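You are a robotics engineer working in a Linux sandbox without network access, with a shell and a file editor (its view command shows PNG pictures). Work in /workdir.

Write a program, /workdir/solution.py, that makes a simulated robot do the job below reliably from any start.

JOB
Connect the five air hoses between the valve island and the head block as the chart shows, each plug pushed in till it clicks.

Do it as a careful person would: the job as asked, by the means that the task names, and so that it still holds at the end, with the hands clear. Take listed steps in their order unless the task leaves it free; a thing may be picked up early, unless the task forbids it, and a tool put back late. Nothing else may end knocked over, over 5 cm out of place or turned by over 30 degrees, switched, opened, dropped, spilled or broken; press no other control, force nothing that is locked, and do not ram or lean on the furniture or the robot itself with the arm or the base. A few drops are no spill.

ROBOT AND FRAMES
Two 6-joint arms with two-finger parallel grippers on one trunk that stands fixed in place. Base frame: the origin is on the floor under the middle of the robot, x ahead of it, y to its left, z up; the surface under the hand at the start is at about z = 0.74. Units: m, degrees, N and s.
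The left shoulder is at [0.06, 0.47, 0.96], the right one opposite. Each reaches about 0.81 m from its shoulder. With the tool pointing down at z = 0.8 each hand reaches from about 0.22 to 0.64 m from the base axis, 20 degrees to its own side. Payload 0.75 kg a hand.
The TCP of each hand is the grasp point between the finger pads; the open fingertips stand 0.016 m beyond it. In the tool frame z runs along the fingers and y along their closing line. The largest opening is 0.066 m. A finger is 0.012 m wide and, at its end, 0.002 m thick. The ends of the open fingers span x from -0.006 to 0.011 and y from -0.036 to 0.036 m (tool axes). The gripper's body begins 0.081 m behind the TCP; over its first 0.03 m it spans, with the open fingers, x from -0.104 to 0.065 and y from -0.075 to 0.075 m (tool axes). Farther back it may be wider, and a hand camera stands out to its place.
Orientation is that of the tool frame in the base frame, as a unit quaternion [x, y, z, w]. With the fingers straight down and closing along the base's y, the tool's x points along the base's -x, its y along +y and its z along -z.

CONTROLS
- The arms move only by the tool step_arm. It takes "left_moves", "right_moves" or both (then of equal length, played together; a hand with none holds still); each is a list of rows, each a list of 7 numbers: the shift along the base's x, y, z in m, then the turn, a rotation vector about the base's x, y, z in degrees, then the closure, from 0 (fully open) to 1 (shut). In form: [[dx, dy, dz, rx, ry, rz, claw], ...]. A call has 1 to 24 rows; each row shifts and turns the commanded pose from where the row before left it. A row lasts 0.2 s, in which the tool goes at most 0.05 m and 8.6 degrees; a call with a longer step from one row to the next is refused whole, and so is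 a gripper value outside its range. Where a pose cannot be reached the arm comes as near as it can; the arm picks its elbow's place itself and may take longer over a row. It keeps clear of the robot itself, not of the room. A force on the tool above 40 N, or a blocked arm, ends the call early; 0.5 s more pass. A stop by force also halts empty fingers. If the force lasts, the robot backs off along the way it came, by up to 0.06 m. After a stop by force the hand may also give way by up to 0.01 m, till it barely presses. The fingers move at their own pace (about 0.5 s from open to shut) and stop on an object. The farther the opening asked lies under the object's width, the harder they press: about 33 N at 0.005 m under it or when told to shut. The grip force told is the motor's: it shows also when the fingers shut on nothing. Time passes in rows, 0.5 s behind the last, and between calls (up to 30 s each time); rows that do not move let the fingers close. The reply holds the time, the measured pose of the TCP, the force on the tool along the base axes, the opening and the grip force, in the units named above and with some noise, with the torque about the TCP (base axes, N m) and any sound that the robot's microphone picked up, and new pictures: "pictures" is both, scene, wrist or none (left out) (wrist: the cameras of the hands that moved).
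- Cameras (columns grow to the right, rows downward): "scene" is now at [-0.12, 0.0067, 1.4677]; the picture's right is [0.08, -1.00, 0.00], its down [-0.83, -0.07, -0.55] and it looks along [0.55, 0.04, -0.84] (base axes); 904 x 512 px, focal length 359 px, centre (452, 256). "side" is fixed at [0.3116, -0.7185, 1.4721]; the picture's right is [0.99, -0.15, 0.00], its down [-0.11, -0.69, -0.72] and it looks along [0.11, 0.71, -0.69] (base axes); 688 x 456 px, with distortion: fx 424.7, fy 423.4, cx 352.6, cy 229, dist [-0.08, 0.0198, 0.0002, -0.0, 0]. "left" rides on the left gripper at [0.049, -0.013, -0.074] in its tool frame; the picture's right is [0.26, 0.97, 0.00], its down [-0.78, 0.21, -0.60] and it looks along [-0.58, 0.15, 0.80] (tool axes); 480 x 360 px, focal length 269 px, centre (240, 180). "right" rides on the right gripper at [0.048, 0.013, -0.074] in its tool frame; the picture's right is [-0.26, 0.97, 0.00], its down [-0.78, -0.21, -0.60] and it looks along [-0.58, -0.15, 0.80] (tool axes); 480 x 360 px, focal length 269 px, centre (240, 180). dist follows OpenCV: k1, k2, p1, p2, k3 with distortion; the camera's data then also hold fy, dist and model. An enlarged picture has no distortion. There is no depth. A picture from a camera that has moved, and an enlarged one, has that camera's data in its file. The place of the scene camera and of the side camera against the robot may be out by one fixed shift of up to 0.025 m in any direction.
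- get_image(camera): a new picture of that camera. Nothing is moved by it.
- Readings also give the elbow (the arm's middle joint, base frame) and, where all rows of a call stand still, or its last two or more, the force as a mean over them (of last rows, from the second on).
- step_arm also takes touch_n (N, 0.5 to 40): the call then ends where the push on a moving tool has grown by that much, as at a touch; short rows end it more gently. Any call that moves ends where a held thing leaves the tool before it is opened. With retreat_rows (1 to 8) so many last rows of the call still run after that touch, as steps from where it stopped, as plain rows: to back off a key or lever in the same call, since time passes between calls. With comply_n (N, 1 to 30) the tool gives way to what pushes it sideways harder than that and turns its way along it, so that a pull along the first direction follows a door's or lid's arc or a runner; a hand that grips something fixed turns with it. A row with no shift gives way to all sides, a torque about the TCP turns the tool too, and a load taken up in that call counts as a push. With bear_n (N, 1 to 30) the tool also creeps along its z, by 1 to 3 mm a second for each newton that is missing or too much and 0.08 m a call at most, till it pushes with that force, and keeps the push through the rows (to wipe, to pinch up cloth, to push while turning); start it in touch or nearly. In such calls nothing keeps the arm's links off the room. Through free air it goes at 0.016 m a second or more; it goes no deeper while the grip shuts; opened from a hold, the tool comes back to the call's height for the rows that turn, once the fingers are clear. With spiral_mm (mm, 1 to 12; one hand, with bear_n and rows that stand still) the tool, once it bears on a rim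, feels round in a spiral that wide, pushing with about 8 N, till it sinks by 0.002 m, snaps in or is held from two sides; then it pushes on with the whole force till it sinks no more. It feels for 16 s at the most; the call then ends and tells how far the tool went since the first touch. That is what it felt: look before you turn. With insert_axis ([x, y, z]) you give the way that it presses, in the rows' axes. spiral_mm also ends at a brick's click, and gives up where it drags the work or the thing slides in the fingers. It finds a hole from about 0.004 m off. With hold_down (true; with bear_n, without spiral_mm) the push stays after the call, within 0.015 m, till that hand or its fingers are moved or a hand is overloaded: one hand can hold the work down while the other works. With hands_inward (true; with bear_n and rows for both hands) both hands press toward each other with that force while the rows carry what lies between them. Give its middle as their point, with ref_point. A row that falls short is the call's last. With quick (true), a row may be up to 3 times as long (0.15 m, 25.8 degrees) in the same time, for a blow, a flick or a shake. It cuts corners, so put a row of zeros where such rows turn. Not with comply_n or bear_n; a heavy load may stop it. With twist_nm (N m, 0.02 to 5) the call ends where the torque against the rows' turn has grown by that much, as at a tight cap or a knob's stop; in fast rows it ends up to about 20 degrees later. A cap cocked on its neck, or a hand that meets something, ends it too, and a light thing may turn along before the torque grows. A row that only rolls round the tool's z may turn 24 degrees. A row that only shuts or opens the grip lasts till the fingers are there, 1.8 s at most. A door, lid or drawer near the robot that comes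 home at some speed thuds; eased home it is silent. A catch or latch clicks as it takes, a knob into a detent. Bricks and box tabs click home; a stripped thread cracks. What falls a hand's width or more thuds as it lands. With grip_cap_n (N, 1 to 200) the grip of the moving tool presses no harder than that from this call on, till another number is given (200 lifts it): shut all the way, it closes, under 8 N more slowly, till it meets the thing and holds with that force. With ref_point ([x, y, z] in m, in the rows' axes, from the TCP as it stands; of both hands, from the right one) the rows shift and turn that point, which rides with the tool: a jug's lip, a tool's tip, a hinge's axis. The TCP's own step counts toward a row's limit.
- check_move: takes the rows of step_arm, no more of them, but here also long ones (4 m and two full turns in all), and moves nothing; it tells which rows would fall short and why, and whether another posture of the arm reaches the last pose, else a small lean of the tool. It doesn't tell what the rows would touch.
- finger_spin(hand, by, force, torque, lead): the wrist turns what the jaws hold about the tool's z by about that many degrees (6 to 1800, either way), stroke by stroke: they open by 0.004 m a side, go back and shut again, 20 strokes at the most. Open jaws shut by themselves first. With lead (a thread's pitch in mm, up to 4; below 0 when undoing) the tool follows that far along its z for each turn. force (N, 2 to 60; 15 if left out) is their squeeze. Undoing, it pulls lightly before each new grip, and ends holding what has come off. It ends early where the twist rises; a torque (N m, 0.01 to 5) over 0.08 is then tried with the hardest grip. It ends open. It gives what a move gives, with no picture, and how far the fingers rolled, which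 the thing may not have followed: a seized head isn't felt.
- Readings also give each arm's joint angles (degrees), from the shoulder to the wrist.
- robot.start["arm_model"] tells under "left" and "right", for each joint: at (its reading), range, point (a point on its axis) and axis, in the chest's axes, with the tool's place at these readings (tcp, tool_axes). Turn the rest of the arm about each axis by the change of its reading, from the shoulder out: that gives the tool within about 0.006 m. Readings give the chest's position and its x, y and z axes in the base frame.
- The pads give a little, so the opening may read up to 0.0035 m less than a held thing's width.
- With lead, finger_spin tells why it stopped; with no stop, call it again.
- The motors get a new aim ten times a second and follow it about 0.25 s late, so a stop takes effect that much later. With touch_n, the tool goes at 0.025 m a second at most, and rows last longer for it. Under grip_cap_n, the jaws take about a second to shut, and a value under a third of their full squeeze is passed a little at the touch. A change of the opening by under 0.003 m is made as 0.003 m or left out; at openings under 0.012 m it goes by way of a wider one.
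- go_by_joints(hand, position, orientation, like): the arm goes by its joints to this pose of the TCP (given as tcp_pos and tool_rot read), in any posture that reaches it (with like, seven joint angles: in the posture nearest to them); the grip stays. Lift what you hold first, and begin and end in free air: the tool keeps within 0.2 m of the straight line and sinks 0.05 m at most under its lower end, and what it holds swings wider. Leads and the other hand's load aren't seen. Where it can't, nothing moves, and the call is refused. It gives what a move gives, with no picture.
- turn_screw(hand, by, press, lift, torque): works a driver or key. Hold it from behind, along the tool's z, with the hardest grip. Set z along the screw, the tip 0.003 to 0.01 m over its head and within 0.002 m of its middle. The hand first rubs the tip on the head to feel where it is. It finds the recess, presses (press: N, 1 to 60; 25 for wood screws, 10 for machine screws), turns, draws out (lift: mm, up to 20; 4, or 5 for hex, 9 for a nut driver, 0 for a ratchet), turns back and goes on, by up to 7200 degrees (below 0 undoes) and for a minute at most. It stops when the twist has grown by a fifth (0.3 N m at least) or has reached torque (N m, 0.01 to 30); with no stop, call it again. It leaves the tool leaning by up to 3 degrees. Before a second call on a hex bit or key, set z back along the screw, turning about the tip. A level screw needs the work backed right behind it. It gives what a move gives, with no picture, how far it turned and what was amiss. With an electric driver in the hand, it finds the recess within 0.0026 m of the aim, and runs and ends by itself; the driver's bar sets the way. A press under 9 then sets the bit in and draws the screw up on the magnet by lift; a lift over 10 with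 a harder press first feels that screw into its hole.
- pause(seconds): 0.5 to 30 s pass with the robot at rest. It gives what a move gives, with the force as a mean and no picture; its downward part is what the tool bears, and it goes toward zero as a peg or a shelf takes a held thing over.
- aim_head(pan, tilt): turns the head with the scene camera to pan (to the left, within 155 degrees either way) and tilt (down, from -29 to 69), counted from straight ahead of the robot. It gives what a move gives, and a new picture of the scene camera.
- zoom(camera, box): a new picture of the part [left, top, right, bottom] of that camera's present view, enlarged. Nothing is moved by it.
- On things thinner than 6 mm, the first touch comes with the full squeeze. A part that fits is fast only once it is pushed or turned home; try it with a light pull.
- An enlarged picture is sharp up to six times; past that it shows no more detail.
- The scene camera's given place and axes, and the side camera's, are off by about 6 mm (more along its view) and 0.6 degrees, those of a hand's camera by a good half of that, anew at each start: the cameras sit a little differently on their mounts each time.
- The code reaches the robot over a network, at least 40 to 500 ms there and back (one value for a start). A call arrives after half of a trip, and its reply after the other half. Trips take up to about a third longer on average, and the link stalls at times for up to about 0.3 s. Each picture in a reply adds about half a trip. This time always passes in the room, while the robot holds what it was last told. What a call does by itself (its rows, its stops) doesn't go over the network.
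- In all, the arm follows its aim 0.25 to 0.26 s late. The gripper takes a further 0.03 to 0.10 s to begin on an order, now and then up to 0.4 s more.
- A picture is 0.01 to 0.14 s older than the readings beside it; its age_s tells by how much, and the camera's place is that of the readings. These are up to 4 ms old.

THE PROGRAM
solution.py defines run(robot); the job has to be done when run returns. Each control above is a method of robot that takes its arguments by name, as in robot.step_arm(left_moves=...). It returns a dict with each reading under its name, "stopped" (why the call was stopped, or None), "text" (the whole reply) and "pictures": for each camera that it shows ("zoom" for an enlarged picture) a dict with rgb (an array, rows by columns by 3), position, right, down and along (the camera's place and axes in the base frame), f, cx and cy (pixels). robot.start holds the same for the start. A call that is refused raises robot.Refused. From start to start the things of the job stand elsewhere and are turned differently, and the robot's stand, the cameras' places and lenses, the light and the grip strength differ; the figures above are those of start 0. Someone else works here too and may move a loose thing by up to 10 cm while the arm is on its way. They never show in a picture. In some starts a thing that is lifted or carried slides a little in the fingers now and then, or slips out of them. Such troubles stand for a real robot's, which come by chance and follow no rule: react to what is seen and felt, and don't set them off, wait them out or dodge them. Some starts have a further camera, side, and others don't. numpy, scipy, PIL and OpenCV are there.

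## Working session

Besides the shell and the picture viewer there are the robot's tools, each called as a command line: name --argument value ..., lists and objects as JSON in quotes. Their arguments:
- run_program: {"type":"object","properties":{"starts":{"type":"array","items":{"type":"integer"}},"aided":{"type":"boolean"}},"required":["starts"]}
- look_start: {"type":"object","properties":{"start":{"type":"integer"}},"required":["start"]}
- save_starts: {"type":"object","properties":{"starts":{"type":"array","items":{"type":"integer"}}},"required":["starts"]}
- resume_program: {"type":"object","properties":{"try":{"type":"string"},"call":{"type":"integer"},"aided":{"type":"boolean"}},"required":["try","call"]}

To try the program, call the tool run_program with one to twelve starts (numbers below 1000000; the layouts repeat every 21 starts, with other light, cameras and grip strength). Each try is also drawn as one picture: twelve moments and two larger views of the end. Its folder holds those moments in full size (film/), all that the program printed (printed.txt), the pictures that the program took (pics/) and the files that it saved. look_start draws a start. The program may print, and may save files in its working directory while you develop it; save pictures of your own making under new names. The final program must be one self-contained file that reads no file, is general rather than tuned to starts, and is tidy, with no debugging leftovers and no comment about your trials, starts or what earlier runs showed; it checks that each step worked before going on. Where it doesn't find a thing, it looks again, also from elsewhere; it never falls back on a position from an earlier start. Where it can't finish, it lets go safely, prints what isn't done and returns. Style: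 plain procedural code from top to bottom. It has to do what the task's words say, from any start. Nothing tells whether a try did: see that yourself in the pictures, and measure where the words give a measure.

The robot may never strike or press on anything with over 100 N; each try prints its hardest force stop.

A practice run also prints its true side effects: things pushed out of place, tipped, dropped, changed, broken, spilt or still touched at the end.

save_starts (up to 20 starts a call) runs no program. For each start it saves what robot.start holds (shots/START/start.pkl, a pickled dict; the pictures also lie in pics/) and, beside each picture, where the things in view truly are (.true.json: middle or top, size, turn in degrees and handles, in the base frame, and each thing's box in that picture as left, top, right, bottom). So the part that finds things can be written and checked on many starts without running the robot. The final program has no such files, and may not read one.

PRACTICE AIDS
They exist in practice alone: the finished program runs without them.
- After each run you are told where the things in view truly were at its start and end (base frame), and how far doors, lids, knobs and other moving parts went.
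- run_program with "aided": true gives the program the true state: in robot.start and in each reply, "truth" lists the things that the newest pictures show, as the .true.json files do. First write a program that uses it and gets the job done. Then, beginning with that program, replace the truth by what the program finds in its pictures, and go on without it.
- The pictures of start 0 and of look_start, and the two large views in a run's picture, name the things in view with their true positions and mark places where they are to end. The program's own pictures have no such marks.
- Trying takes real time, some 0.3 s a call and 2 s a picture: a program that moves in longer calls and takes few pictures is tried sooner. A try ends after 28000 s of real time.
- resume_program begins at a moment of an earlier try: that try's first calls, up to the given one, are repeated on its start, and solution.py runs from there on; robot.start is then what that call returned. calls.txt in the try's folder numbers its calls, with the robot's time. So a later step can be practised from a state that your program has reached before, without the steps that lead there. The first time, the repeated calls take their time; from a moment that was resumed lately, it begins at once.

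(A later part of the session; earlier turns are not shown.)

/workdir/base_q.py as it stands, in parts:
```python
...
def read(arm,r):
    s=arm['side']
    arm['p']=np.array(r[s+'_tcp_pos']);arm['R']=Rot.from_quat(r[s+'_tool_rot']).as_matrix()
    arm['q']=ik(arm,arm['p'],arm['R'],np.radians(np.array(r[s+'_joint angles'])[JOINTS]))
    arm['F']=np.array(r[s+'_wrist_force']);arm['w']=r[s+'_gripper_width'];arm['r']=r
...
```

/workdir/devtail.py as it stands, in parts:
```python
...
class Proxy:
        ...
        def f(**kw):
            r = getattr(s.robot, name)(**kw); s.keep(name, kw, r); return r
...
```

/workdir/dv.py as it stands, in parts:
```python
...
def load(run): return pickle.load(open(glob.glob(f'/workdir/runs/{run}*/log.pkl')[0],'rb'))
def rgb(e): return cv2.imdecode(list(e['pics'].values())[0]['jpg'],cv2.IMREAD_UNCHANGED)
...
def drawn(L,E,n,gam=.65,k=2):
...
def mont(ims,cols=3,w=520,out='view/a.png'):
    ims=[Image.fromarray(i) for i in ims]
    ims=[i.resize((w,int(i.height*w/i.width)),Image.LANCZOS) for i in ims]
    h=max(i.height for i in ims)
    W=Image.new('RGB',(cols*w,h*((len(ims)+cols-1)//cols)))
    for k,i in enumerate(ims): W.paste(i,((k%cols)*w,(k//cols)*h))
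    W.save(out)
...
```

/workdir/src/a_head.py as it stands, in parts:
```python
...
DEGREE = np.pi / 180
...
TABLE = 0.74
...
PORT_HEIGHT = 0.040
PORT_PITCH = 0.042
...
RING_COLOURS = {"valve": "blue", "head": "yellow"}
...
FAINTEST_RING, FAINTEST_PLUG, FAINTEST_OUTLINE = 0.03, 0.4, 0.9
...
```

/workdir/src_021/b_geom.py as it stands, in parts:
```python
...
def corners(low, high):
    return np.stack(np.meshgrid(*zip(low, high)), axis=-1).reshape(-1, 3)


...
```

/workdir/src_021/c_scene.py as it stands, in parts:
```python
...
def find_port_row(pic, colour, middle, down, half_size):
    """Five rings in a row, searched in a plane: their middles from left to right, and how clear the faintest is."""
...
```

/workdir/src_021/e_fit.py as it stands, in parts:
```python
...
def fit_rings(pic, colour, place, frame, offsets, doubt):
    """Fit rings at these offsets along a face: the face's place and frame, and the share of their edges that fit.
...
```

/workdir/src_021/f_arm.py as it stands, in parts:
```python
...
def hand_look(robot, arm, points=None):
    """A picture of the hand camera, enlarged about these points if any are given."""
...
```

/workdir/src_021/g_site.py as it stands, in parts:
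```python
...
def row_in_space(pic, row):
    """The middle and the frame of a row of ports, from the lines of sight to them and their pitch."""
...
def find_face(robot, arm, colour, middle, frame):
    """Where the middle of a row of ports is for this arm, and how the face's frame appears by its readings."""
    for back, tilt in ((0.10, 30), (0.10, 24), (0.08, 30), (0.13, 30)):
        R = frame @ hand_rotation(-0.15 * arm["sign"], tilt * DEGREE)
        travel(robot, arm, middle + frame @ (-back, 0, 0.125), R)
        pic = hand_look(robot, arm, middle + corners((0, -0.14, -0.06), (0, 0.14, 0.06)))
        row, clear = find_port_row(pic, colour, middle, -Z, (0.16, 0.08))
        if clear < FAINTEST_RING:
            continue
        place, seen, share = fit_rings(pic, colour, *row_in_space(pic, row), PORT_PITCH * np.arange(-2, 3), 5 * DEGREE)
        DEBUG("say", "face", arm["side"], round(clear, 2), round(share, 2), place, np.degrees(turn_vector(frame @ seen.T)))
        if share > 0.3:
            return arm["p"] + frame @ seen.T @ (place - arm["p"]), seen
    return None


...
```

View /workdir/view/a.png

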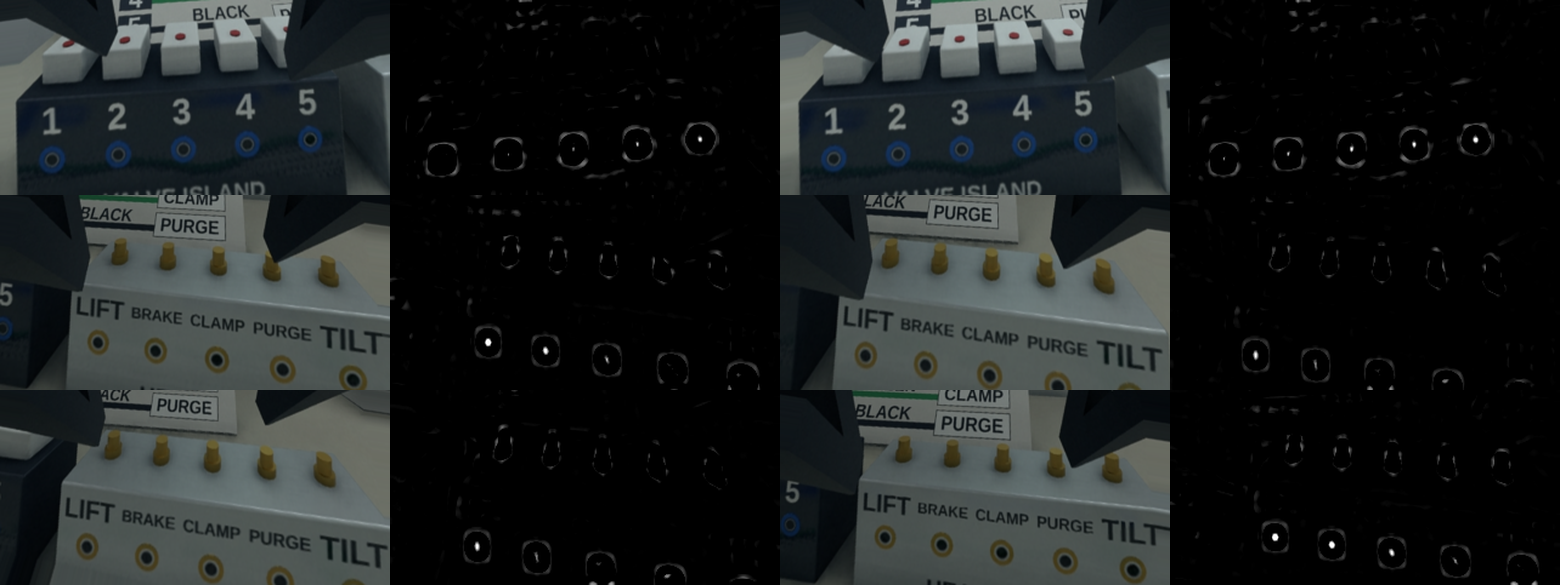

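```bash
cd /workdir && python3 - <<'E'
p='src/g_site.py';s=open(p).read()
s=s.replace('''        pic = hand_look(robot, arm, middle + corners((0, -0.14, -0.06), (0, 0.14, 0.06)))
        row, clear = find_port_row(pic, colour, middle, -Z, (0.16, 0.08))
''','''        pic = hand_look(robot, arm, middle + corners((-0.025, -0.14, -0.06), (0.025, 0.14, 0.06)))
        finds = [find_port_row(pic, colour, middle + depth * X, -Z, (0.16, 0.1)) for depth in np.arange(-3, 4) / 60]
        row, clear = max(finds, key=lambda find: find[1])
''')
s=s.replace('''    """Where the middle of a row of ports is for this arm, and how the face's frame appears by its readings."""
''','''    """Where the middle of a row of ports is for this arm, and how the face's frame appears by its readings.

    The scene camera tells the distance to some centimetres only, so the row is looked for at several depths.
    """
''')
open(p,'w').write(s)
E
cat > t27.py <<'E'
from dv import *
for d in sorted(glob.glob('runs/032_*/log.pkl'))+sorted(glob.glob('runs/021_*/log.pkl'))+sorted(glob.glob('runs/020_*/log.pkl')):
    L,E=pickle.load(open(d,'rb'))
    S=[e['n'] for e in L if e['call'][0]=='zoom' and e['call'][1]['camera']=='scene'][0]
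    pic={**L[S]['pics']['zoom'],'rgb':rgb(L[S])}
    rows={b:find_port_row(pic,c,np.array([0.55,0,TABLE+PORT_HEIGHT]),X,(0.36,0.08)) for b,c in RING_COLOURS.items()}
    out=d.split('/')[1][4:]+' scene x %.3f s %.2f %.2f'%(rows['head'][0][:,0].mean(),rows['valve'][1],rows['head'][1])
    for b,side in (('valve','left'),('head','right')):
        n=next(e['n'] for e in L if e['call'][0]=='zoom' and e['call'][1]['camera']==side)
        p={**L[n]['pics']['zoom'],'rgb':rgb(L[n])};m=rows[b][0].mean(0)
        F=[find_port_row(p,RING_COLOURS[b],m+dx*X,-Z,(.16,.1)) for dx in np.arange(-3,4)/60]
        k=int(np.argmax([f[1] for f in F]))
        pl,seen,share=fit_rings(p,RING_COLOURS[b],*row_in_space(p,F[k][0]),PORT_PITCH*np.arange(-2,3),5*DEGREE)
        out+=' | old %.2f best %.2f k%d share %.2f %s'%(F[3][1],F[k][1],k-3,share,pl)
    print(out,flush=True)
E
python3 t27.py
```

```text
start134 scene x 0.537 s 0.30 0.21 | old 0.36 best 0.36 k0 share 0.47 [0.532 0.102 0.772] | old 0.22 best 0.22 k0 share 0.49 [ 0.519 -0.146  0.788]
start135 scene x 0.547 s 0.26 0.20 | old 0.25 best 0.25 k0 share 0.41 [0.534 0.079 0.789] | old 0.25 best 0.25 k0 share 0.50 [ 0.534 -0.143  0.785]
start136 scene x 0.523 s 0.31 0.17 | old 0.28 best 0.28 k1 share 0.47 [0.528 0.13  0.784] | old 0.20 best 0.24 k1 share 0.40 [ 0.529 -0.12   0.773]
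start137 scene x 0.527 s 0.28 0.20 | old 0.18 best 0.19 k1 share 0.49 [0.528 0.084 0.784] | old 0.24 best 0.24 k1 share 0.53 [ 0.531 -0.156  0.781]
start138 scene x 0.528 s 0.16 0.17 | old 0.38 best 0.38 k0 share 0.49 [0.531 0.094 0.774] | old 0.20 best 0.20 k0 share 0.37 [ 0.523 -0.14   0.788]
start139 scene x 0.549 s 0.24 0.20 | old 0.00 best 0.32 k-2 share 0.51 [0.521 0.103 0.773] | old 0.22 best 0.30 k-1 share 0.55 [ 0.528 -0.172  0.772]
start140 scene x 0.533 s 0.29 0.19 | old 0.33 best 0.35 k1 share 0.49 [0.534 0.089 0.785] | old 0.26 best 0.26 k0 share 0.49 [ 0.529 -0.138  0.788]
start141 scene x 0.508 s 0.18 0.24 | old 0.04 best 0.05 k3 share 0.24 [0.614 0.174 0.693] | old 0.22 best 0.27 k1 share 0.44 [ 0.518 -0.102  0.777]
start142 scene x 0.559 s 0.17 0.26 | old 0.13 best 0.21 k-1 share 0.52 [0.535 0.145 0.78 ] | old 0.24 best 0.32 k-1 share 0.56 [ 0.532 -0.091  0.785]
start143 scene x 0.540 s 0.31 0.21 | old 0.28 best 0.38 k-1 share 0.54 [0.523 0.144 0.775] | old 0.00 best 0.14 k-3 share 0.47 [ 0.51  -0.136  0.765]
start144 scene x 0.531 s 0.33 0.18 | old 0.37 best 0.37 k0 share 0.48 [0.525 0.097 0.777] | old 0.30 best 0.30 k0 share 0.55 [ 0.528 -0.138  0.788]
start164 scene x 0.559 s 0.32 0.18 | old 0.04 best 0.38 k-2 share 0.53 [0.521 0.143 0.778] | old 0.00 best 0.25 k-2 share 0.62 [ 0.524 -0.131  0.765]
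start110 scene x 0.541 s 0.28 0.16 | old 0.30 best 0.30 k0 share 0.47 [0.529 0.096 0.777] | old 0.28 best 0.28 k0 share 0.44 [ 0.533 -0.152  0.777]
start111 scene x 0.540 s 0.31 0.18 | old 0.29 best 0.31 k-1 share 0.45 [0.527 0.08  0.782] | old 0.25 best 0.25 k0 share 0.46 [ 0.532 -0.154  0.779]
start112 scene x 0.543 s 0.33 0.13 | old 0.34 best 0.40 k-1 share 0.47 [0.527 0.081 0.788] | old 0.28 best 0.28 k0 share 0.55 [ 0.532 -0.147  0.774]
start113 scene x 0.519 s 0.30 0.19 | old 0.30 best 0.38 k1 share 0.46 [0.534 0.107 0.777] | old 0.23 best 0.27 k1 share 0.52 [ 0.526 -0.145  0.782]
start114 scene x 0.544 s 0.30 0.23 | old 0.34 best 0.34 k0 share 0.49 [0.529 0.081 0.79 ] | old 0.29 best 0.29 k0 share 0.49 [ 0.529 -0.149  0.786]
start115 scene x 0.540 s 0.27 0.17 | old 0.27 best 0.27 k0 share 0.50 [0.526 0.127 0.785] | old 0.24 best 0.26 k-1 share 0.47 [ 0.525 -0.117  0.775]
start116 scene x 0.521 s 0.30 0.21 | old 0.26 best 0.27 k1 share 0.43 [0.531 0.084 0.784] | old 0.19 best 0.25 k1 share 0.46 [ 0.533 -0.156  0.785]
start117 scene x 0.530 s 0.21 0.18 | old 0.35 best 0.35 k0 share 0.52 [0.527 0.093 0.78 ] | old 0.17 best 0.17 k0 share 0.42 [ 0.526 -0.139  0.794]
start118 scene x 0.520 s 0.28 0.20 | old 0.31 best 0.31 k0 share 0.51 [0.519 0.105 0.765] | old 0.22 best 0.22 k0 share 0.36 [ 0.526 -0.174  0.768]
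start119 scene x 0.527 s 0.27 0.22 | old 0.23 best 0.23 k0 share 0.45 [0.523 0.089 0.788] | old 0.17 best 0.17 k0 share 0.37 [ 0.519 -0.143  0.792]
start120 scene x 0.554 s 0.21 0.25 | old 0.19 best 0.31 k-1 share 0.50 [0.531 0.138 0.777] | old 0.15 best 0.32 k-2 share 0.64 [ 0.524 -0.104  0.777]
start121 scene x 0.555 s 0.24 0.20 | old 0.15 best 0.31 k-1 share 0.50 [0.527 0.142 0.788] | old 0.23 best 0.32 k-1 share 0.52 [ 0.528 -0.093  0.784]
start100 scene x 0.542 s 0.24 0.25 | old 0.30 best 0.30 k0 share 0.47 [0.539 0.137 0.779] | old 0.28 best 0.31 k-1 share 0.52 [ 0.523 -0.093  0.784]
start101 scene x 0.532 s 0.31 0.17 | old 0.35 best 0.37 k-1 share 0.48 [0.525 0.147 0.771] | old 0.20 best 0.20 k0 share 0.43 [ 0.534 -0.14   0.761]
start102 scene x 0.530 s 0.33 0.20 | old 0.33 best 0.33 k0 share 0.45 [0.522 0.091 0.773] | old 0.26 best 0.27 k1 share 0.44 [ 0.529 -0.138  0.786]
start103 scene x 0.535 s 0.33 0.23 | old 0.32 best 0.35 k-1 share 0.46 [0.522 0.092 0.788] | old 0.29 best 0.29 k0 share 0.47 [ 0.521 -0.147  0.779]
start105 scene x 0.562 s 0.27 0.18 | old 0.28 best 0.31 k-1 share 0.45 [0.539 0.089 0.78 ] | old 0.18 best 0.31 k-2 share 0.57 [ 0.529 -0.149  0.782]
start106 scene x 0.526 s 0.28 0.16 | old 0.35 best 0.35 k0 share 0.47 [0.527 0.204 0.779] | old 0.27 best 0.27 k0 share 0.46 [ 0.526 -0.049  0.784]
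start107 scene x 0.518 s 0.32 0.22 | old 0.37 best 0.37 k0 share 0.47 [0.53 0.1  0.77] | old 0.21 best 0.30 k2 share 0.48 [ 0.536 -0.141  0.78 ]
start108 scene x 0.528 s 0.32 0.20 | old 0.38 best 0.38 k0 share 0.45 [0.526 0.082 0.783] | old 0.20 best 0.20 k0 share 0.46 [ 0.531 -0.182  0.771]
start109 scene x 0.554 s 0.32 0.20 | old 0.26 best 0.36 k-1 share 0.52 [0.528 0.088 0.785] | old 0.29 best 0.32 k-1 share 0.50 [ 0.531 -0.146  0.785]
start93 scene x 0.542 s 0.25 0.19 | old 0.28 best 0.28 k-1 share 0.49 [0.529 0.077 0.791] | old 0.29 best 0.29 k0 share 0.48 [ 0.526 -0.146  0.785]
start98 scene x 0.529 s 0.31 0.17 | old 0.25 best 0.27 k1 share 0.44 [0.533 0.086 0.784] | old 0.21 best 0.25 k1 share 0.46 [ 0.537 -0.138  0.785]
start99 scene x 0.544 s 0.19 0.26 | old 0.24 best 0.34 k-1 share 0.49 [0.524 0.131 0.776] | old 0.24 best 0.35 k-1 share 0.51 [ 0.521 -0.103  0.778]
```

```bash
cd /workdir && grep -h face runs/032_start141/trace.txt runs/032_start139/trace.txt runs/032_start143/trace.txt; python3 - <<'E'
from dv import *
ims=[]
for r,side,k in (('032_start141','left',3),('032_start143','right',2),('032_start139','left',1)):
    L,E=load(r)
    ns=[e['n'] for e in L if e['call'][0]=='zoom' and e['call'][1]['camera']==side][:k]
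    ims+=[drawn(L,E,n) for n in ns]
mont(ims,3,520)
E
```

```text
  22   29.7 face left 0.04 0.41 [0.523 0.14  0.776] [ 3.302 -2.264 -2.823]
  36   49.7 face right 0.2 0.46 [ 0.523 -0.105  0.774] [-3.516  0.286  1.567]
  28   38.3 face left 0.08 0.52 [0.521 0.106 0.768] [ 2.949 -3.353 -5.529]
  42   60.0 face right 0.21 0.59 [ 0.527 -0.169  0.771] [-0.05  -3.305  1.777]
  22   30.3 face left 0.27 0.56 [0.522 0.144 0.776] [ 3.048 -2.211 -2.453]
  36   50.2 face right 0.07 0.46 [ 0.523 -0.138  0.761] [ 0.25  -4.315  6.692]
```

View /workdir/view/a.png

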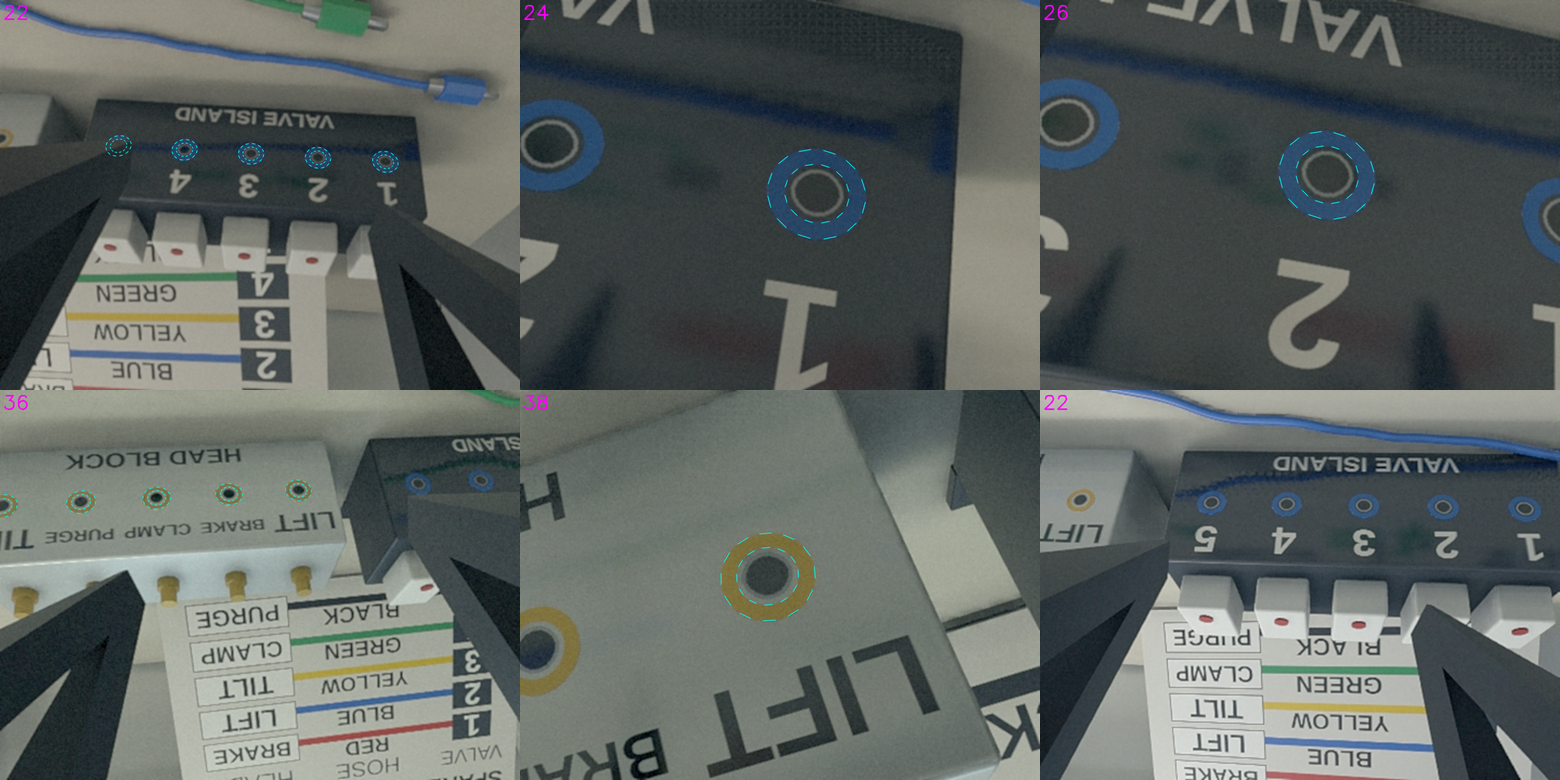

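```bash
cd /workdir && python3 - <<'E'
p='src/g_site.py';s=open(p).read()
s=s.replace("corners((-0.025, -0.14, -0.06), (0.025, 0.14, 0.06))","corners((-0.025, -0.15, -0.06), (0.025, 0.15, 0.06))")
s=s.replace('''        if clear < FAINTEST_RING:
            continue
        place, seen, share = fit_rings(pic, colour, *row''','''        if clear < 2 * FAINTEST_RING:
            continue
        place, seen, share = fit_rings(pic, colour, *row''')
s=s.replace('''        if share > 0.3:
            return arm["p"] + frame''','''        if share > 0.3 and (abs(place - middle) < (0.07, 0.07, 0.035)).all():
            return arm["p"] + frame''')
open(p,'w').write(s)
E
python3 build.py dev MAX_T=330 MAX_ENDS=1
```

```text
(no output)
```

run_program --starts '[164,1001,1002,1003,1004,1005,1006,1007,1008,1009,1010,1011]'

```text
start 164: the program ran to its end; ended at 194 s after 104 calls; force stops 0; side effects: none; picture: runs/033_start164/film.png
truly, at the start (base frame, m): red hose middle [0.276, 0.086, 0.744]; red plug middle [0.301, 0.34, 0.747], turned -4.0 degrees; red plug middle [0.197, -0.154, 0.747], turned -32.0 degrees; blue hose middle [0.437, 0.038, 0.743]; blue plug middle [0.451, 0.294, 0.747], turned -3.0 degrees; blue plug middle [0.427, -0.219, 0.747], turned -3.0 degrees; yellow hose middle [0.249, -0.042, 0.743]; yellow plug middle [0.221, 0.214, 0.747], turned 6.0 degrees; yellow plug middle [0.276, -0.297, 0.747], turned 5.0 degrees; green hose middle [0.493, 0.061, 0.743]; green plug middle [0.503, 0.318, 0.747], turned -2.0 degrees; green plug middle [0.483, -0.195, 0.747], turned -2.0 degrees; black hose middle [0.357, 0.081, 0.743]; black plug middle [0.351, 0.338, 0.747], turned 1.0 degrees; black plug middle [0.359,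 -0.176, 0.747], turned 1.0 degrees; splitter cube middle [0.505, -0.34, 0.752], turned -90.0 degrees
truly, at the end (base frame, m): red hose middle [0.276, 0.086, 0.744]; red plug middle [0.301, 0.34, 0.747], turned -4.0 degrees; red plug middle [0.197, -0.154, 0.747], turned -32.0 degrees; blue hose middle [0.437, 0.038, 0.743]; blue plug middle [0.451, 0.294, 0.747], turned -3.0 degrees; blue plug middle [0.427, -0.219, 0.747], turned -3.0 degrees; yellow hose middle [0.249, -0.042, 0.743]; yellow plug middle [0.221, 0.214, 0.747], turned 6.0 degrees; yellow plug middle [0.276, -0.297, 0.747], turned 5.0 degrees; green hose middle [0.435, 0.055, 0.751]; green plug middle [0.502, 0.285, 0.747], turned -15.0 degrees; green plug middle [0.52, -0.102, 0.78], turned 89.0 degrees; black hose middle [0.357, 0.081, 0.743]; black plug middle [0.351, 0.338, 0.747], turned 1.0 degrees; black plug middle [0.359, -0.176, 0.747], turned 1.0 degrees; splitter cube middle [0.505, -0.34, 0.752], turned -90.0 degrees
quit
ends 1 t 194.1 real 360 cpu 41

start 1001: the program ran to its end; ended at 176 s after 93 calls; force stops 0; side effects: none; picture: runs/033_start1001/film.png
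truly, at the start (base frame, m): red hose middle [0.354, -0.094, 0.746]; red plug middle [0.331, 0.161, 0.747], turned 0.0 degrees; red plug middle [0.402, -0.346, 0.747], turned -167.0 degrees; blue hose middle [0.484, 0.003, 0.743]; blue plug middle [0.495, 0.259, 0.747], turned -2.0 degrees; blue plug middle [0.476, -0.254, 0.747], turned -2.0 degrees; yellow hose middle [0.215, 0.012, 0.743]; yellow plug middle [0.215, 0.269, 0.747], turned 0.0 degrees; yellow plug middle [0.214, -0.245, 0.747], turned 0.0 degrees; green hose middle [0.429, -0.109, 0.743]; green plug middle [0.465, 0.145, 0.747], turned -9.0 degrees; green plug middle [0.363, -0.356, 0.747], turned -22.0 degrees; black hose middle [0.354, -0.022, 0.743]; black plug middle [0.353, 0.235, 0.747], turned 2.0 degrees; black plug middle [0.362, -0.279, 0.747], turned 2.0 degrees; splitter cube middle [0.505, -0.39, 0.752], turned -90.0 degrees
truly, at the end (base frame, m): red hose middle [0.354, -0.094, 0.746]; red plug middle [0.331, 0.161, 0.747], turned 0.0 degrees; red plug middle [0.402, -0.346, 0.747], turned -167.0 degrees; blue hose middle [0.442, 0.051, 0.754]; blue plug middle [0.5, 0.265, 0.747], turned 1.0 degrees; blue plug middle [0.52, -0.068, 0.78], turned 88.0 degrees; yellow hose middle [0.215, 0.012, 0.743]; yellow plug middle [0.215, 0.269, 0.747], turned 0.0 degrees; yellow plug middle [0.214, -0.245, 0.747], turned 0.0 degrees; green hose middle [0.429, -0.109, 0.743]; green plug middle [0.465, 0.145, 0.747], turned -9.0 degrees; green plug middle [0.364, -0.356, 0.747], turned -22.0 degrees; black hose middle [0.354, -0.022, 0.743]; black plug middle [0.353, 0.235, 0.747], turned 2.0 degrees; black plug middle [0.362, -0.279, 0.747], turned 2.0 degrees; hose chart middle [0.778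, -0.02, 0.873], turned -80.0 degrees
quit
ends 1 t 176.2 real 334 cpu 36

start 1002: the program ran to its end; ended at 144 s after 86 calls; force stops 0; side effects: none; picture: runs/033_start1002/film.png
truly, at the start (base frame, m): red hose middle [0.346, 0.003, 0.743]; red plug middle [0.341, 0.26, 0.747], turned 1.0 degrees; red plug middle [0.347, -0.254, 0.747], turned 1.0 degrees; blue hose middle [0.473, 0.009, 0.743]; blue plug middle [0.502, 0.265, 0.747], turned -6.0 degrees; blue plug middle [0.448, -0.246, 0.747], turned -6.0 degrees; yellow hose middle [0.283, -0.089, 0.743]; yellow plug middle [0.236, 0.163, 0.747], turned 11.0 degrees; yellow plug middle [0.334, -0.341, 0.747], turned 10.0 degrees; green hose middle [0.424, -0.067, 0.743]; green plug middle [0.462, 0.187, 0.747], turned -9.0 degrees; green plug middle [0.385, -0.321, 0.747], turned -9.0 degrees; black hose middle [0.281, 0.055, 0.744]; black plug middle [0.248, 0.309, 0.747], turned 6.0 degrees; black plug middle [0.29, -0.201, 0.747], turned -9.0 degrees; splitter cube middle [0.505, -0.34, 0.752], turned -90.0 degrees
truly, at the end (base frame, m): red hose middle [0.346, 0.003, 0.743]; red plug middle [0.341, 0.26, 0.747], turned 1.0 degrees; red plug middle [0.347, -0.254, 0.747], turned 1.0 degrees; blue hose middle [0.473, 0.009, 0.743]; blue plug middle [0.502, 0.265, 0.747], turned -6.0 degrees; blue plug middle [0.448, -0.246, 0.747], turned -6.0 degrees; yellow hose middle [0.283, -0.089, 0.743]; yellow plug middle [0.236, 0.163, 0.747], turned 11.0 degrees; yellow plug middle [0.334, -0.341, 0.747], turned 10.0 degrees; green hose middle [0.39, -0.069, 0.751]; green plug middle [0.52, 0.1, 0.78], turned -92.0 degrees; green plug middle [0.393, -0.313, 0.747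], turned 8.0 degrees; black hose middle [0.281, 0.055, 0.744]; black plug middle [0.248, 0.309, 0.747], turned 6.0 degrees; black plug middle [0.29, -0.201, 0.747], turned -9.0 degrees; hose chart middle [0.772, 0.02, 0.873], turned -78.0 degrees
quit
ends 1 t 144.2 real 303 cpu 36

start 1003: the program ran to its end; ended at 144 s after 86 calls; force stops 0; side effects: none; picture: runs/033_start1003/film.png
truly, at the start (base frame, m): red hose middle [0.338, 0.031, 0.743]; red plug middle [0.329, 0.288, 0.747], turned 2.0 degrees; red plug middle [0.344, -0.226, 0.747], turned 2.0 degrees; blue hose middle [0.481, 0.044, 0.743]; blue plug middle [0.508, 0.3, 0.747], turned -6.0 degrees; blue plug middle [0.456, -0.212, 0.747], turned -6.0 degrees; yellow hose middle [0.242, 0.061, 0.743]; yellow plug middle [0.241, 0.318, 0.747], turned 0.0 degrees; yellow plug middle [0.242, -0.196, 0.747], turned 0.0 degrees; green hose middle [0.401, -0.013, 0.743]; green plug middle [0.407, 0.244, 0.747], turned -1.0 degrees; green plug middle [0.395, -0.27, 0.747], turned -1.0 degrees; black hose middle [0.32, -0.06, 0.743]; black plug middle [0.311, 0.197, 0.747], turned 2.0 degrees; black plug middle [0.325, -0.317, 0.747], turned 2.0 degrees; splitter cube middle [0.505, -0.34, 0.752], turned -90.0 degrees
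truly, at the end (base frame, m): red hose middle [0.338, 0.031, 0.743]; red plug middle [0.329, 0.288, 0.747], turned 2.0 degrees; red plug middle [0.344, -0.226, 0.747], turned 2.0 degrees; blue hose middle [0.481, 0.044, 0.743]; blue plug middle [0.508, 0.3, 0.747], turned -6.0 degrees; blue plug middle [0.456, -0.212, 0.747], turned -6.0 degrees; yellow hose middle [0.322, 0.026, 0.752]; yellow plug middle [0.52, 0.142, 0.78], turned -92.0 degrees; yellow plug middle [0.243, -0.196, 0.747], turned 7.0 degrees; green hose middle [0.401, -0.013, 0.743]; green plug middle [0.407, 0.244, 0.747], turned -1.0 degrees; green plug middle [0.395, -0.27, 0.747], turned -1.0 degrees; black hose middle [0.32, -0.06, 0.743]; black plug middle [0.311, 0.197, 0.747], turned 2.0 degrees; black plug middle [0.325, -0.317, 0.747], turned 2.0 degrees; cube seat middle [0.505, -0.415, 0.753], turned -90.0 degrees
quit
ends 1 t 143.9 real 313 cpu 35

start 1004: the program ran to its end; ended at 221 s after 129 calls; force stops 0; side effects: none; picture: runs/033_start1004/film.png
truly, at the start (base frame, m): red hose middle [0.276, 0.086, 0.744]; red plug middle [0.301, 0.34, 0.747], turned -4.0 degrees; red plug middle [0.197, -0.154, 0.747], turned -32.0 degrees; blue hose middle [0.437, 0.038, 0.743]; blue plug middle [0.451, 0.294, 0.747], turned -3.0 degrees; blue plug middle [0.427, -0.219, 0.747], turned -3.0 degrees; yellow hose middle [0.249, -0.042, 0.743]; yellow plug middle [0.221, 0.214, 0.747], turned 6.0 degrees; yellow plug middle [0.276, -0.297, 0.747], turned 5.0 degrees; green hose middle [0.493, 0.061, 0.743]; green plug middle [0.503, 0.318, 0.747], turned -2.0 degrees; green plug middle [0.483, -0.196, 0.747], turned -2.0 degrees; black hose middle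 [0.357, 0.081, 0.743]; black plug middle [0.351, 0.338, 0.747], turned 1.0 degrees; black plug middle [0.359, -0.176, 0.747], turned 1.0 degrees
truly, at the end (base frame, m): red hose middle [0.276, 0.086, 0.744]; red plug middle [0.301, 0.34, 0.747], turned -4.0 degrees; red plug middle [0.197, -0.154, 0.747], turned -32.0 degrees; blue hose middle [0.434, 0.038, 0.743]; blue plug middle [0.451, 0.294, 0.747], turned -3.0 degrees; blue plug middle [0.427, -0.219, 0.747], turned -3.0 degrees; yellow hose middle [0.249, -0.042, 0.743]; yellow plug middle [0.221, 0.214, 0.747], turned 6.0 degrees; yellow plug middle [0.276, -0.297, 0.747], turned 5.0 degrees; green hose middle [0.388, -0.041, 0.752]; green plug middle [0.52, 0.1, 0.78], turned -93.0 degrees; green plug middle [0.425, -0.27, 0.747], turned 18.0 degrees; black hose middle [0.357, 0.081, 0.743]; black plug middle [0.351, 0.338, 0.747], turned 1.0 degrees; black plug middle [0.359, -0.176, 0.747], turned 2.0 degrees; hose chart middle [0.809, 0.073, 0.873], turned -88.0 degrees
quit
ends 1 t 220.9 real 411 cpu 61

start 1005: the program ran to its end; ended at 136 s after 86 calls; force stops 0; side effects: none; picture: runs/033_start1005/film.png
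truly, at the start (base frame, m): red hose middle [0.341, -0.014, 0.743]; red plug middle [0.338, 0.243, 0.747], turned 0.0 degrees; red plug middle [0.34, -0.271, 0.747], turned 0.0 degrees; blue hose middle [0.477, -0.077, 0.743]; blue plug middle [0.435, 0.177, 0.747], turned 10.0 degrees; blue plug middle [0.522, -0.33, 0.747], turned 10.0 degrees; yellow hose middle [0.244, -0.125, 0.743]; yellow plug middle [0.23, 0.132, 0.747], turned 3.0 degrees; yellow plug middle [0.257, -0.381, 0.747], turned 3.0 degrees; green hose middle [0.404, -0.039, 0.743]; green plug middle [0.375, 0.216, 0.747], turned 6.0 degrees; green plug middle [0.432, -0.295, 0.747], turned 6.0 degrees; black hose middle [0.277, -0.033, 0.743]; black plug middle [0.278, 0.224, 0.747], turned -1.0 degrees; black plug middle [0.271, -0.29, 0.747], turned -1.0 degrees; splitter cube middle [0.505, -0.39, 0.752], turned -90.0 degrees
truly, at the end (base frame, m): red hose middle [0.341, -0.014, 0.743]; red plug middle [0.338, 0.243, 0.747], turned 0.0 degrees; red plug middle [0.34, -0.271, 0.747], turned 0.0 degrees; blue hose middle [0.477, -0.077, 0.743]; blue plug middle [0.435, 0.177, 0.747], turned 10.0 degrees; blue plug middle [0.522, -0.33, 0.747], turned 10.0 degrees; yellow hose middle [0.347, -0.065, 0.753]; yellow plug middle [0.52, 0.092, 0.78], turned -92.0 degrees; yellow plug middle [0.256, -0.299, 0.747], turned -7.0 degrees; green hose middle [0.404, -0.039, 0.743]; green plug middle [0.375, 0.216, 0.747], turned 6.0 degrees; green plug middle [0.432, -0.295, 0.747], turned 6.0 degrees; black hose middle [0.277, -0.033, 0.743]; black plug middle [0.278, 0.224, 0.747], turned -1.0 degrees; black plug middle [0.271, -0.29, 0.747], turned -1.0 degrees; cube seat middle [0.505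, -0.465, 0.753], turned -90.0 degrees
quit
ends 1 t 135.9 real 307 cpu 34

start 1006: the program ran to its end; ended at 145 s after 93 calls; force stops 0; side effects: none; picture: runs/033_start1006/film.png
truly, at the start (base frame, m): red hose middle [0.331, -0.096, 0.743]; red plug middle [0.318, 0.16, 0.747], turned 2.0 degrees; red plug middle [0.34, -0.353, 0.747], turned 2.0 degrees; blue hose middle [0.455, 0.029, 0.743]; blue plug middle [0.49, 0.284, 0.747], turned -7.0 degrees; blue plug middle [0.423, -0.226, 0.747], turned -7.0 degrees; yellow hose middle [0.221, 0.006, 0.743]; yellow plug middle [0.227, 0.263, 0.747], turned -1.0 degrees; yellow plug middle [0.216, -0.251, 0.747], turned -1.0 degrees; green hose middle [0.394, -0.024, 0.743]; green plug middle [0.412, 0.233, 0.747], turned -4.0 degrees; green plug middle [0.375, -0.28, 0.747], turned -4.0 degrees; black hose middle [0.293, -0.009, 0.743]; black plug middle [0.281, 0.248, 0.747], turned 2.0 degrees; black plug middle [0.301, -0.266, 0.747], turned 2.0 degrees; splitter cube middle [0.505, -0.39, 0.752], turned -90.0 degrees
truly, at the end (base frame, m): red hose middle [0.331, -0.096, 0.743]; red plug middle [0.318, 0.16, 0.747], turned 2.0 degrees; red plug middle [0.34, -0.353, 0.747], turned 2.0 degrees; blue hose middle [0.455, 0.029, 0.743]; blue plug middle [0.49, 0.284, 0.747], turned -7.0 degrees; blue plug middle [0.423, -0.226, 0.747], turned -7.0 degrees; yellow hose middle [0.32, -0.034, 0.753]; yellow plug middle [0.52, 0.092, 0.78], turned -92.0 degrees; yellow plug middle [0.213, -0.254, 0.747], turned -6.0 degrees; green hose middle [0.394, -0.024, 0.743]; green plug middle [0.412, 0.233, 0.747], turned -4.0 degrees; green plug middle [0.375, -0.28, 0.747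], turned -4.0 degrees; black hose middle [0.293, -0.009, 0.743]; black plug middle [0.281, 0.248, 0.747], turned 2.0 degrees; black plug middle [0.301, -0.266, 0.747], turned 2.0 degrees; hose chart middle [0.811, 0.085, 0.873], turned -95.0 degrees
quit
ends 1 t 145.1 real 308 cpu 34

start 1007: the program ran to its end; ended at 212 s after 108 calls; force stops 0; side effects: none; picture: runs/033_start1007/film.png
truly, at the start (base frame, m): red hose middle [0.349, -0.03, 0.743]; red plug middle [0.344, 0.227, 0.747], turned 1.0 degrees; red plug middle [0.35, -0.287, 0.747], turned 1.0 degrees; blue hose middle [0.44, 0.073, 0.743]; blue plug middle [0.46, 0.329, 0.747], turned -4.0 degrees; blue plug middle [0.424, -0.183, 0.747], turned -4.0 degrees; yellow hose middle [0.242, 0.008, 0.743]; yellow plug middle [0.254, 0.265, 0.747], turned -3.0 degrees; yellow plug middle [0.229, -0.249, 0.747], turned -3.0 degrees; green hose middle [0.467, -0.049, 0.743]; green plug middle [0.466, 0.208, 0.747], turned 0.0 degrees; green plug middle [0.467, -0.306, 0.747], turned 0.0 degrees; black hose middle [0.31, -0.002, 0.743]; black plug middle [0.303, 0.255, 0.747], turned 1.0 degrees; black plug middle [0.314, -0.259, 0.747], turned 1.0 degrees; splitter cube middle [0.505, -0.34, 0.752], turned -90.0 degrees
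truly, at the end (base frame, m): red hose middle [0.349, -0.03, 0.743]; red plug middle [0.344, 0.227, 0.747], turned 1.0 degrees; red plug middle [0.35, -0.287, 0.747], turned 1.0 degrees; blue hose middle [0.428, 0.089, 0.754]; blue plug middle [0.454, 0.307, 0.747], turned 11.0 degrees; blue plug middle [0.52, -0.018, 0.78], turned 84.0 degrees; yellow hose middle [0.242, 0.008, 0.743]; yellow plug middle [0.254, 0.265, 0.747], turned -3.0 degrees; yellow plug middle [0.229, -0.249, 0.747], turned -3.0 degrees; green hose middle [0.435, 0.018, 0.745]; green plug middle [0.388, 0.271, 0.747], turned 11.0 degrees; green plug middle [0.466, -0.237, 0.747], turned 2.0 degrees; black hose middle [0.31, -0.002, 0.743]; black plug middle [0.303, 0.255, 0.747], turned 1.0 degrees; black plug middle [0.314, -0.259, 0.747], turned 1.0 degrees; splitter cube middle [0.505, -0.34, 0.752], turned -90.0 degrees
quit
ends 1 t 211.3 real 389 cpu 50

start 1008: the program ran to its end; ended at 152 s after 87 calls; force stops 0; side effects: none; picture: runs/033_start1008/film.png
truly, at the start (base frame, m): red hose middle [0.395, -0.145, 0.743]; red plug middle [0.379, 0.11, 0.747], turned -4.0 degrees; red plug middle [0.428, -0.4, 0.747], turned 9.0 degrees; blue hose middle [0.485, 0.017, 0.743]; blue plug middle [0.542, 0.267, 0.747], turned -13.0 degrees; blue plug middle [0.43, -0.234, 0.747], turned -18.0 degrees; yellow hose middle [0.243, 0.028, 0.743]; yellow plug middle [0.246, 0.285, 0.747], turned -1.0 degrees; yellow plug middle [0.239, -0.229, 0.747], turned -1.0 degrees; green hose middle [0.431, -0.064, 0.743]; green plug middle [0.384, 0.189, 0.747], turned 8.0 degrees; green plug middle [0.488, -0.314, 0.747], turned 13.0 degrees; black hose middle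 [0.334, 0.021, 0.743]; black plug middle [0.373, 0.275, 0.747], turned -16.0 degrees; black plug middle [0.298, -0.233, 0.747], turned -9.0 degrees; splitter cube middle [0.505, -0.39, 0.752], turned -90.0 degrees
truly, at the end (base frame, m): red hose middle [0.395, -0.145, 0.743]; red plug middle [0.379, 0.11, 0.747], turned -4.0 degrees; red plug middle [0.428, -0.4, 0.747], turned 9.0 degrees; blue hose middle [0.485, 0.017, 0.743]; blue plug middle [0.542, 0.267, 0.747], turned -13.0 degrees; blue plug middle [0.43, -0.234, 0.747], turned -18.0 degrees; yellow hose middle [0.318, -0.016, 0.751]; yellow plug middle [0.52, 0.092, 0.78], turned -93.0 degrees; yellow plug middle [0.239, -0.233, 0.747], turned 10.0 degrees; green hose middle [0.431, -0.064, 0.743]; green plug middle [0.384, 0.189, 0.747], turned 8.0 degrees; green plug middle [0.488, -0.314, 0.747], turned 13.0 degrees; black hose middle [0.334, 0.021, 0.743]; black plug middle [0.373, 0.275, 0.747], turned -16.0 degrees; black plug middle [0.298, -0.233, 0.747], turned -9.0 degrees; cube seat middle [0.505, -0.465, 0.753], turned -90.0 degrees
quit
ends 1 t 152.3 real 304 cpu 34

start 1009: the program ran to its end; ended at 268 s after 141 calls; force stops 0; side effects: none; picture: runs/033_start1009/film.png
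truly, at the start (base frame, m): red hose middle [0.35, -0.008, 0.743]; red plug middle [0.356, 0.249, 0.747], turned -2.0 degrees; red plug middle [0.339, -0.265, 0.747], turned -2.0 degrees; blue hose middle [0.458, 0.119, 0.743]; blue plug middle [0.428, 0.374, 0.747], turned 7.0 degrees; blue plug middle [0.492, -0.136, 0.747], turned 7.0 degrees; yellow hose middle [0.245, 0.133, 0.743]; yellow plug middle [0.269, 0.389, 0.747], turned -5.0 degrees; yellow plug middle [0.221, -0.123, 0.747], turned -5.0 degrees; green hose middle [0.389, 0.055, 0.743]; green plug middle [0.397, 0.312, 0.747], turned -2.0 degrees; green plug middle [0.38, -0.201, 0.747], turned -2.0 degrees; black hose middle [0.281, 0.042, 0.743]; black plug middle [0.293, 0.299, 0.747], turned -3.0 degrees; black plug middle [0.265, -0.214, 0.747], turned -3.0 degrees; splitter cube middle [0.505, -0.29, 0.752], turned -90.0 degrees
truly, at the end (base frame, m): red hose middle [0.35, -0.008, 0.743]; red plug middle [0.356, 0.249, 0.747], turned -2.0 degrees; red plug middle [0.339, -0.265, 0.747], turned -2.0 degrees; blue hose middle [0.406, 0.069, 0.744]; blue plug middle [0.43, 0.323, 0.747], turned -5.0 degrees; blue plug middle [0.436, -0.178, 0.747], turned 24.0 degrees; yellow hose middle [0.282, 0.101, 0.744]; yellow plug middle [0.265, 0.355, 0.747], turned -4.0 degrees; yellow plug middle [0.305, -0.154, 0.747], turned 6.0 degrees; green hose middle [0.389, 0.055, 0.743]; green plug middle [0.397, 0.312, 0.747], turned -2.0 degrees; green plug middle [0.38, -0.201, 0.747], turned -2.0 degrees; black hose middle [0.342, 0.049, 0.753]; black plug middle [0.293, 0.281, 0.747], turned -7.0 degrees; black plug middle [0.52, -0.094, 0.78], turned 89.0 degrees; splitter cube middle [0.505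, -0.29, 0.752], turned -90.0 degrees
quit
ends 1 t 267.8 real 504 cpu 74

start 1010: the program ran to its end; ended at 142 s after 87 calls; force stops 0; side effects: none; picture: runs/033_start1010/film.png
truly, at the start (base frame, m): red hose middle [0.337, -0.027, 0.743]; red plug middle [0.334, 0.229, 0.747], turned 0.0 degrees; red plug middle [0.337, -0.285, 0.747], turned 0.0 degrees; blue hose middle [0.441, -0.094, 0.743]; blue plug middle [0.438, 0.163, 0.747], turned 1.0 degrees; blue plug middle [0.448, -0.351, 0.747], turned 1.0 degrees; yellow hose middle [0.284, -0.141, 0.743]; yellow plug middle [0.259, 0.112, 0.747], turned 0.0 degrees; yellow plug middle [0.311, -0.394, 0.747], turned 2.0 degrees; green hose middle [0.403, -0.02, 0.743]; green plug middle [0.392, 0.237, 0.747], turned 2.0 degrees; green plug middle [0.413, -0.277, 0.747], turned 2.0 degrees; black hose middle [0.299, 0.016, 0.744]; black plug middle [0.29, 0.27, 0.747], turned -2.0 degrees; black plug middle [0.262, -0.232, 0.747], turned -24.0 degrees; splitter cube middle [0.505, -0.39, 0.752], turned -90.0 degrees
truly, at the end (base frame, m): red hose middle [0.337, -0.027, 0.743]; red plug middle [0.334, 0.229, 0.747], turned 0.0 degrees; red plug middle [0.337, -0.285, 0.747], turned 0.0 degrees; blue hose middle [0.412, -0.042, 0.752]; blue plug middle [0.52, 0.134, 0.78], turned -90.0 degrees; blue plug middle [0.443, -0.284, 0.747], turned 13.0 degrees; yellow hose middle [0.284, -0.141, 0.743]; yellow plug middle [0.259, 0.112, 0.747], turned 0.0 degrees; yellow plug middle [0.311, -0.394, 0.747], turned 2.0 degrees; green hose middle [0.403, -0.02, 0.743]; green plug middle [0.392, 0.237, 0.747], turned 2.0 degrees; green plug middle [0.413, -0.277, 0.747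], turned 2.0 degrees; black hose middle [0.299, 0.016, 0.744]; black plug middle [0.29, 0.27, 0.747], turned -2.0 degrees; black plug middle [0.262, -0.232, 0.747], turned -24.0 degrees; cube seat middle [0.505, -0.465, 0.753], turned -90.0 degrees
quit
ends 1 t 141.4 real 279 cpu 33

start 1011: the program ran to its end; ended at 141 s after 94 calls; force stops 0; side effects: none; picture: runs/033_start1011/film.png
truly, at the start (base frame, m): red hose middle [0.355, -0.103, 0.743]; red plug middle [0.328, 0.153, 0.747], turned 6.0 degrees; red plug middle [0.379, -0.359, 0.747], turned 6.0 degrees; blue hose middle [0.453, -0.028, 0.744]; blue plug middle [0.461, 0.228, 0.747], turned -2.0 degrees; blue plug middle [0.443, -0.285, 0.747], turned -1.0 degrees; yellow hose middle [0.224, -0.006, 0.743]; yellow plug middle [0.223, 0.251, 0.747], turned 0.0 degrees; yellow plug middle [0.224, -0.263, 0.747], turned 0.0 degrees; green hose middle [0.428, -0.014, 0.743]; green plug middle [0.376, 0.237, 0.747], turned 12.0 degrees; green plug middle [0.484, -0.265, 0.747], turned 12.0 degrees; black hose middle [0.284, 0.015, 0.743]; black plug middle [0.3, 0.271, 0.747], turned -4.0 degrees; black plug middle [0.264, -0.241, 0.747], turned -4.0 degrees
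truly, at the end (base frame, m): red hose middle [0.355, -0.103, 0.743]; red plug middle [0.328, 0.153, 0.747], turned 6.0 degrees; red plug middle [0.379, -0.359, 0.747], turned 6.0 degrees; blue hose middle [0.437, -0.027, 0.744]; blue plug middle [0.461, 0.227, 0.747], turned -5.0 degrees; blue plug middle [0.443, -0.281, 0.747], turned 7.0 degrees; yellow hose middle [0.224, -0.006, 0.743]; yellow plug middle [0.223, 0.251, 0.747], turned 0.0 degrees; yellow plug middle [0.224, -0.263, 0.747], turned 0.0 degrees; green hose middle [0.418, -0.023, 0.753]; green plug middle [0.376, 0.21, 0.747], turned 15.0 degrees; green plug middle [0.52, -0.152, 0.78], turned 87.0 degrees; black hose middle [0.284, 0.015, 0.743]; black plug middle [0.3, 0.271, 0.747], turned -4.0 degrees; black plug middle [0.264, -0.241, 0.747], turned -4.0 degrees; splitter cube middle [0.505, -0.39, 0.752], turned -90.0 degrees
quit
ends 1 t 140.6 real 304 cpu 34
```

save_starts --starts '[2000,2001,2002,2003,2004,2005,2006,2007,2008,2009,2010,2011,2012,2013,2014,2015,2016,2017,2018,2019]'

```text
shots/2000: start.pkl, pics/000_scene.true.json, pics/000_right.true.json, pics/000_left.true.json, pics/000_side.true.json
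shots/2001: start.pkl, pics/000_scene.true.json, pics/000_right.true.json, pics/000_left.true.json, pics/000_side.true.json
shots/2002: start.pkl, pics/000_scene.true.json, pics/000_right.true.json, pics/000_left.true.json, pics/000_side.true.json
shots/2003: start.pkl, pics/000_scene.true.json, pics/000_right.true.json, pics/000_left.true.json, pics/000_side.true.json
shots/2004: start.pkl, pics/000_scene.true.json, pics/000_right.true.json, pics/000_left.true.json, pics/000_side.true.json
shots/2005: start.pkl, pics/000_scene.true.json, pics/000_right.true.json, pics/000_left.true.json, pics/000_side.true.json
shots/2006: start.pkl, pics/000_scene.true.json, pics/000_right.true.json, pics/000_left.true.json, pics/000_side.true.json
shots/2007: start.pkl, pics/000_scene.true.json, pics/000_right.true.json, pics/000_left.true.json, pics/000_side.true.json
shots/2008: start.pkl, pics/000_scene.true.json, pics/000_right.true.json, pics/000_left.true.json, pics/000_side.true.json
shots/2009: start.pkl, pics/000_scene.true.json, pics/000_right.true.json, pics/000_left.true.json, pics/000_side.true.json
shots/2010: start.pkl, pics/000_scene.true.json, pics/000_right.true.json, pics/000_left.true.json, pics/000_side.true.json
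shots/2011: start.pkl, pics/000_scene.true.json, pics/000_right.true.json, pics/000_left.true.json, pics/000_side.true.json
shots/2012: start.pkl, pics/000_scene.true.json, pics/000_right.true.json, pics/000_left.true.json, pics/000_side.true.json
shots/2013: start.pkl, pics/000_scene.true.json, pics/000_right.true.json, pics/000_left.true.json, pics/000_side.true.json
shots/2014: start.pkl, pics/000_scene.true.json, pics/000_right.true.json, pics/000_left.true.json, pics/000_side.true.json
shots/2015: start.pkl, pics/000_scene.true.json, pics/000_right.true.json, pics/000_left.true.json, pics/000_side.true.json
shots/2016: start.pkl, pics/000_scene.true.json, pics/000_right.true.json, pics/000_left.true.json, pics/000_side.true.json
shots/2017: start.pkl, pics/000_scene.true.json, pics/000_right.true.json, pics/000_left.true.json, pics/000_side.true.json
shots/2018: start.pkl, pics/000_scene.true.json, pics/000_right.true.json, pics/000_left.true.json, pics/000_side.true.json
shots/2019: start.pkl, pics/000_scene.true.json, pics/000_right.true.json, pics/000_left.true.json, pics/000_side.true.json
```

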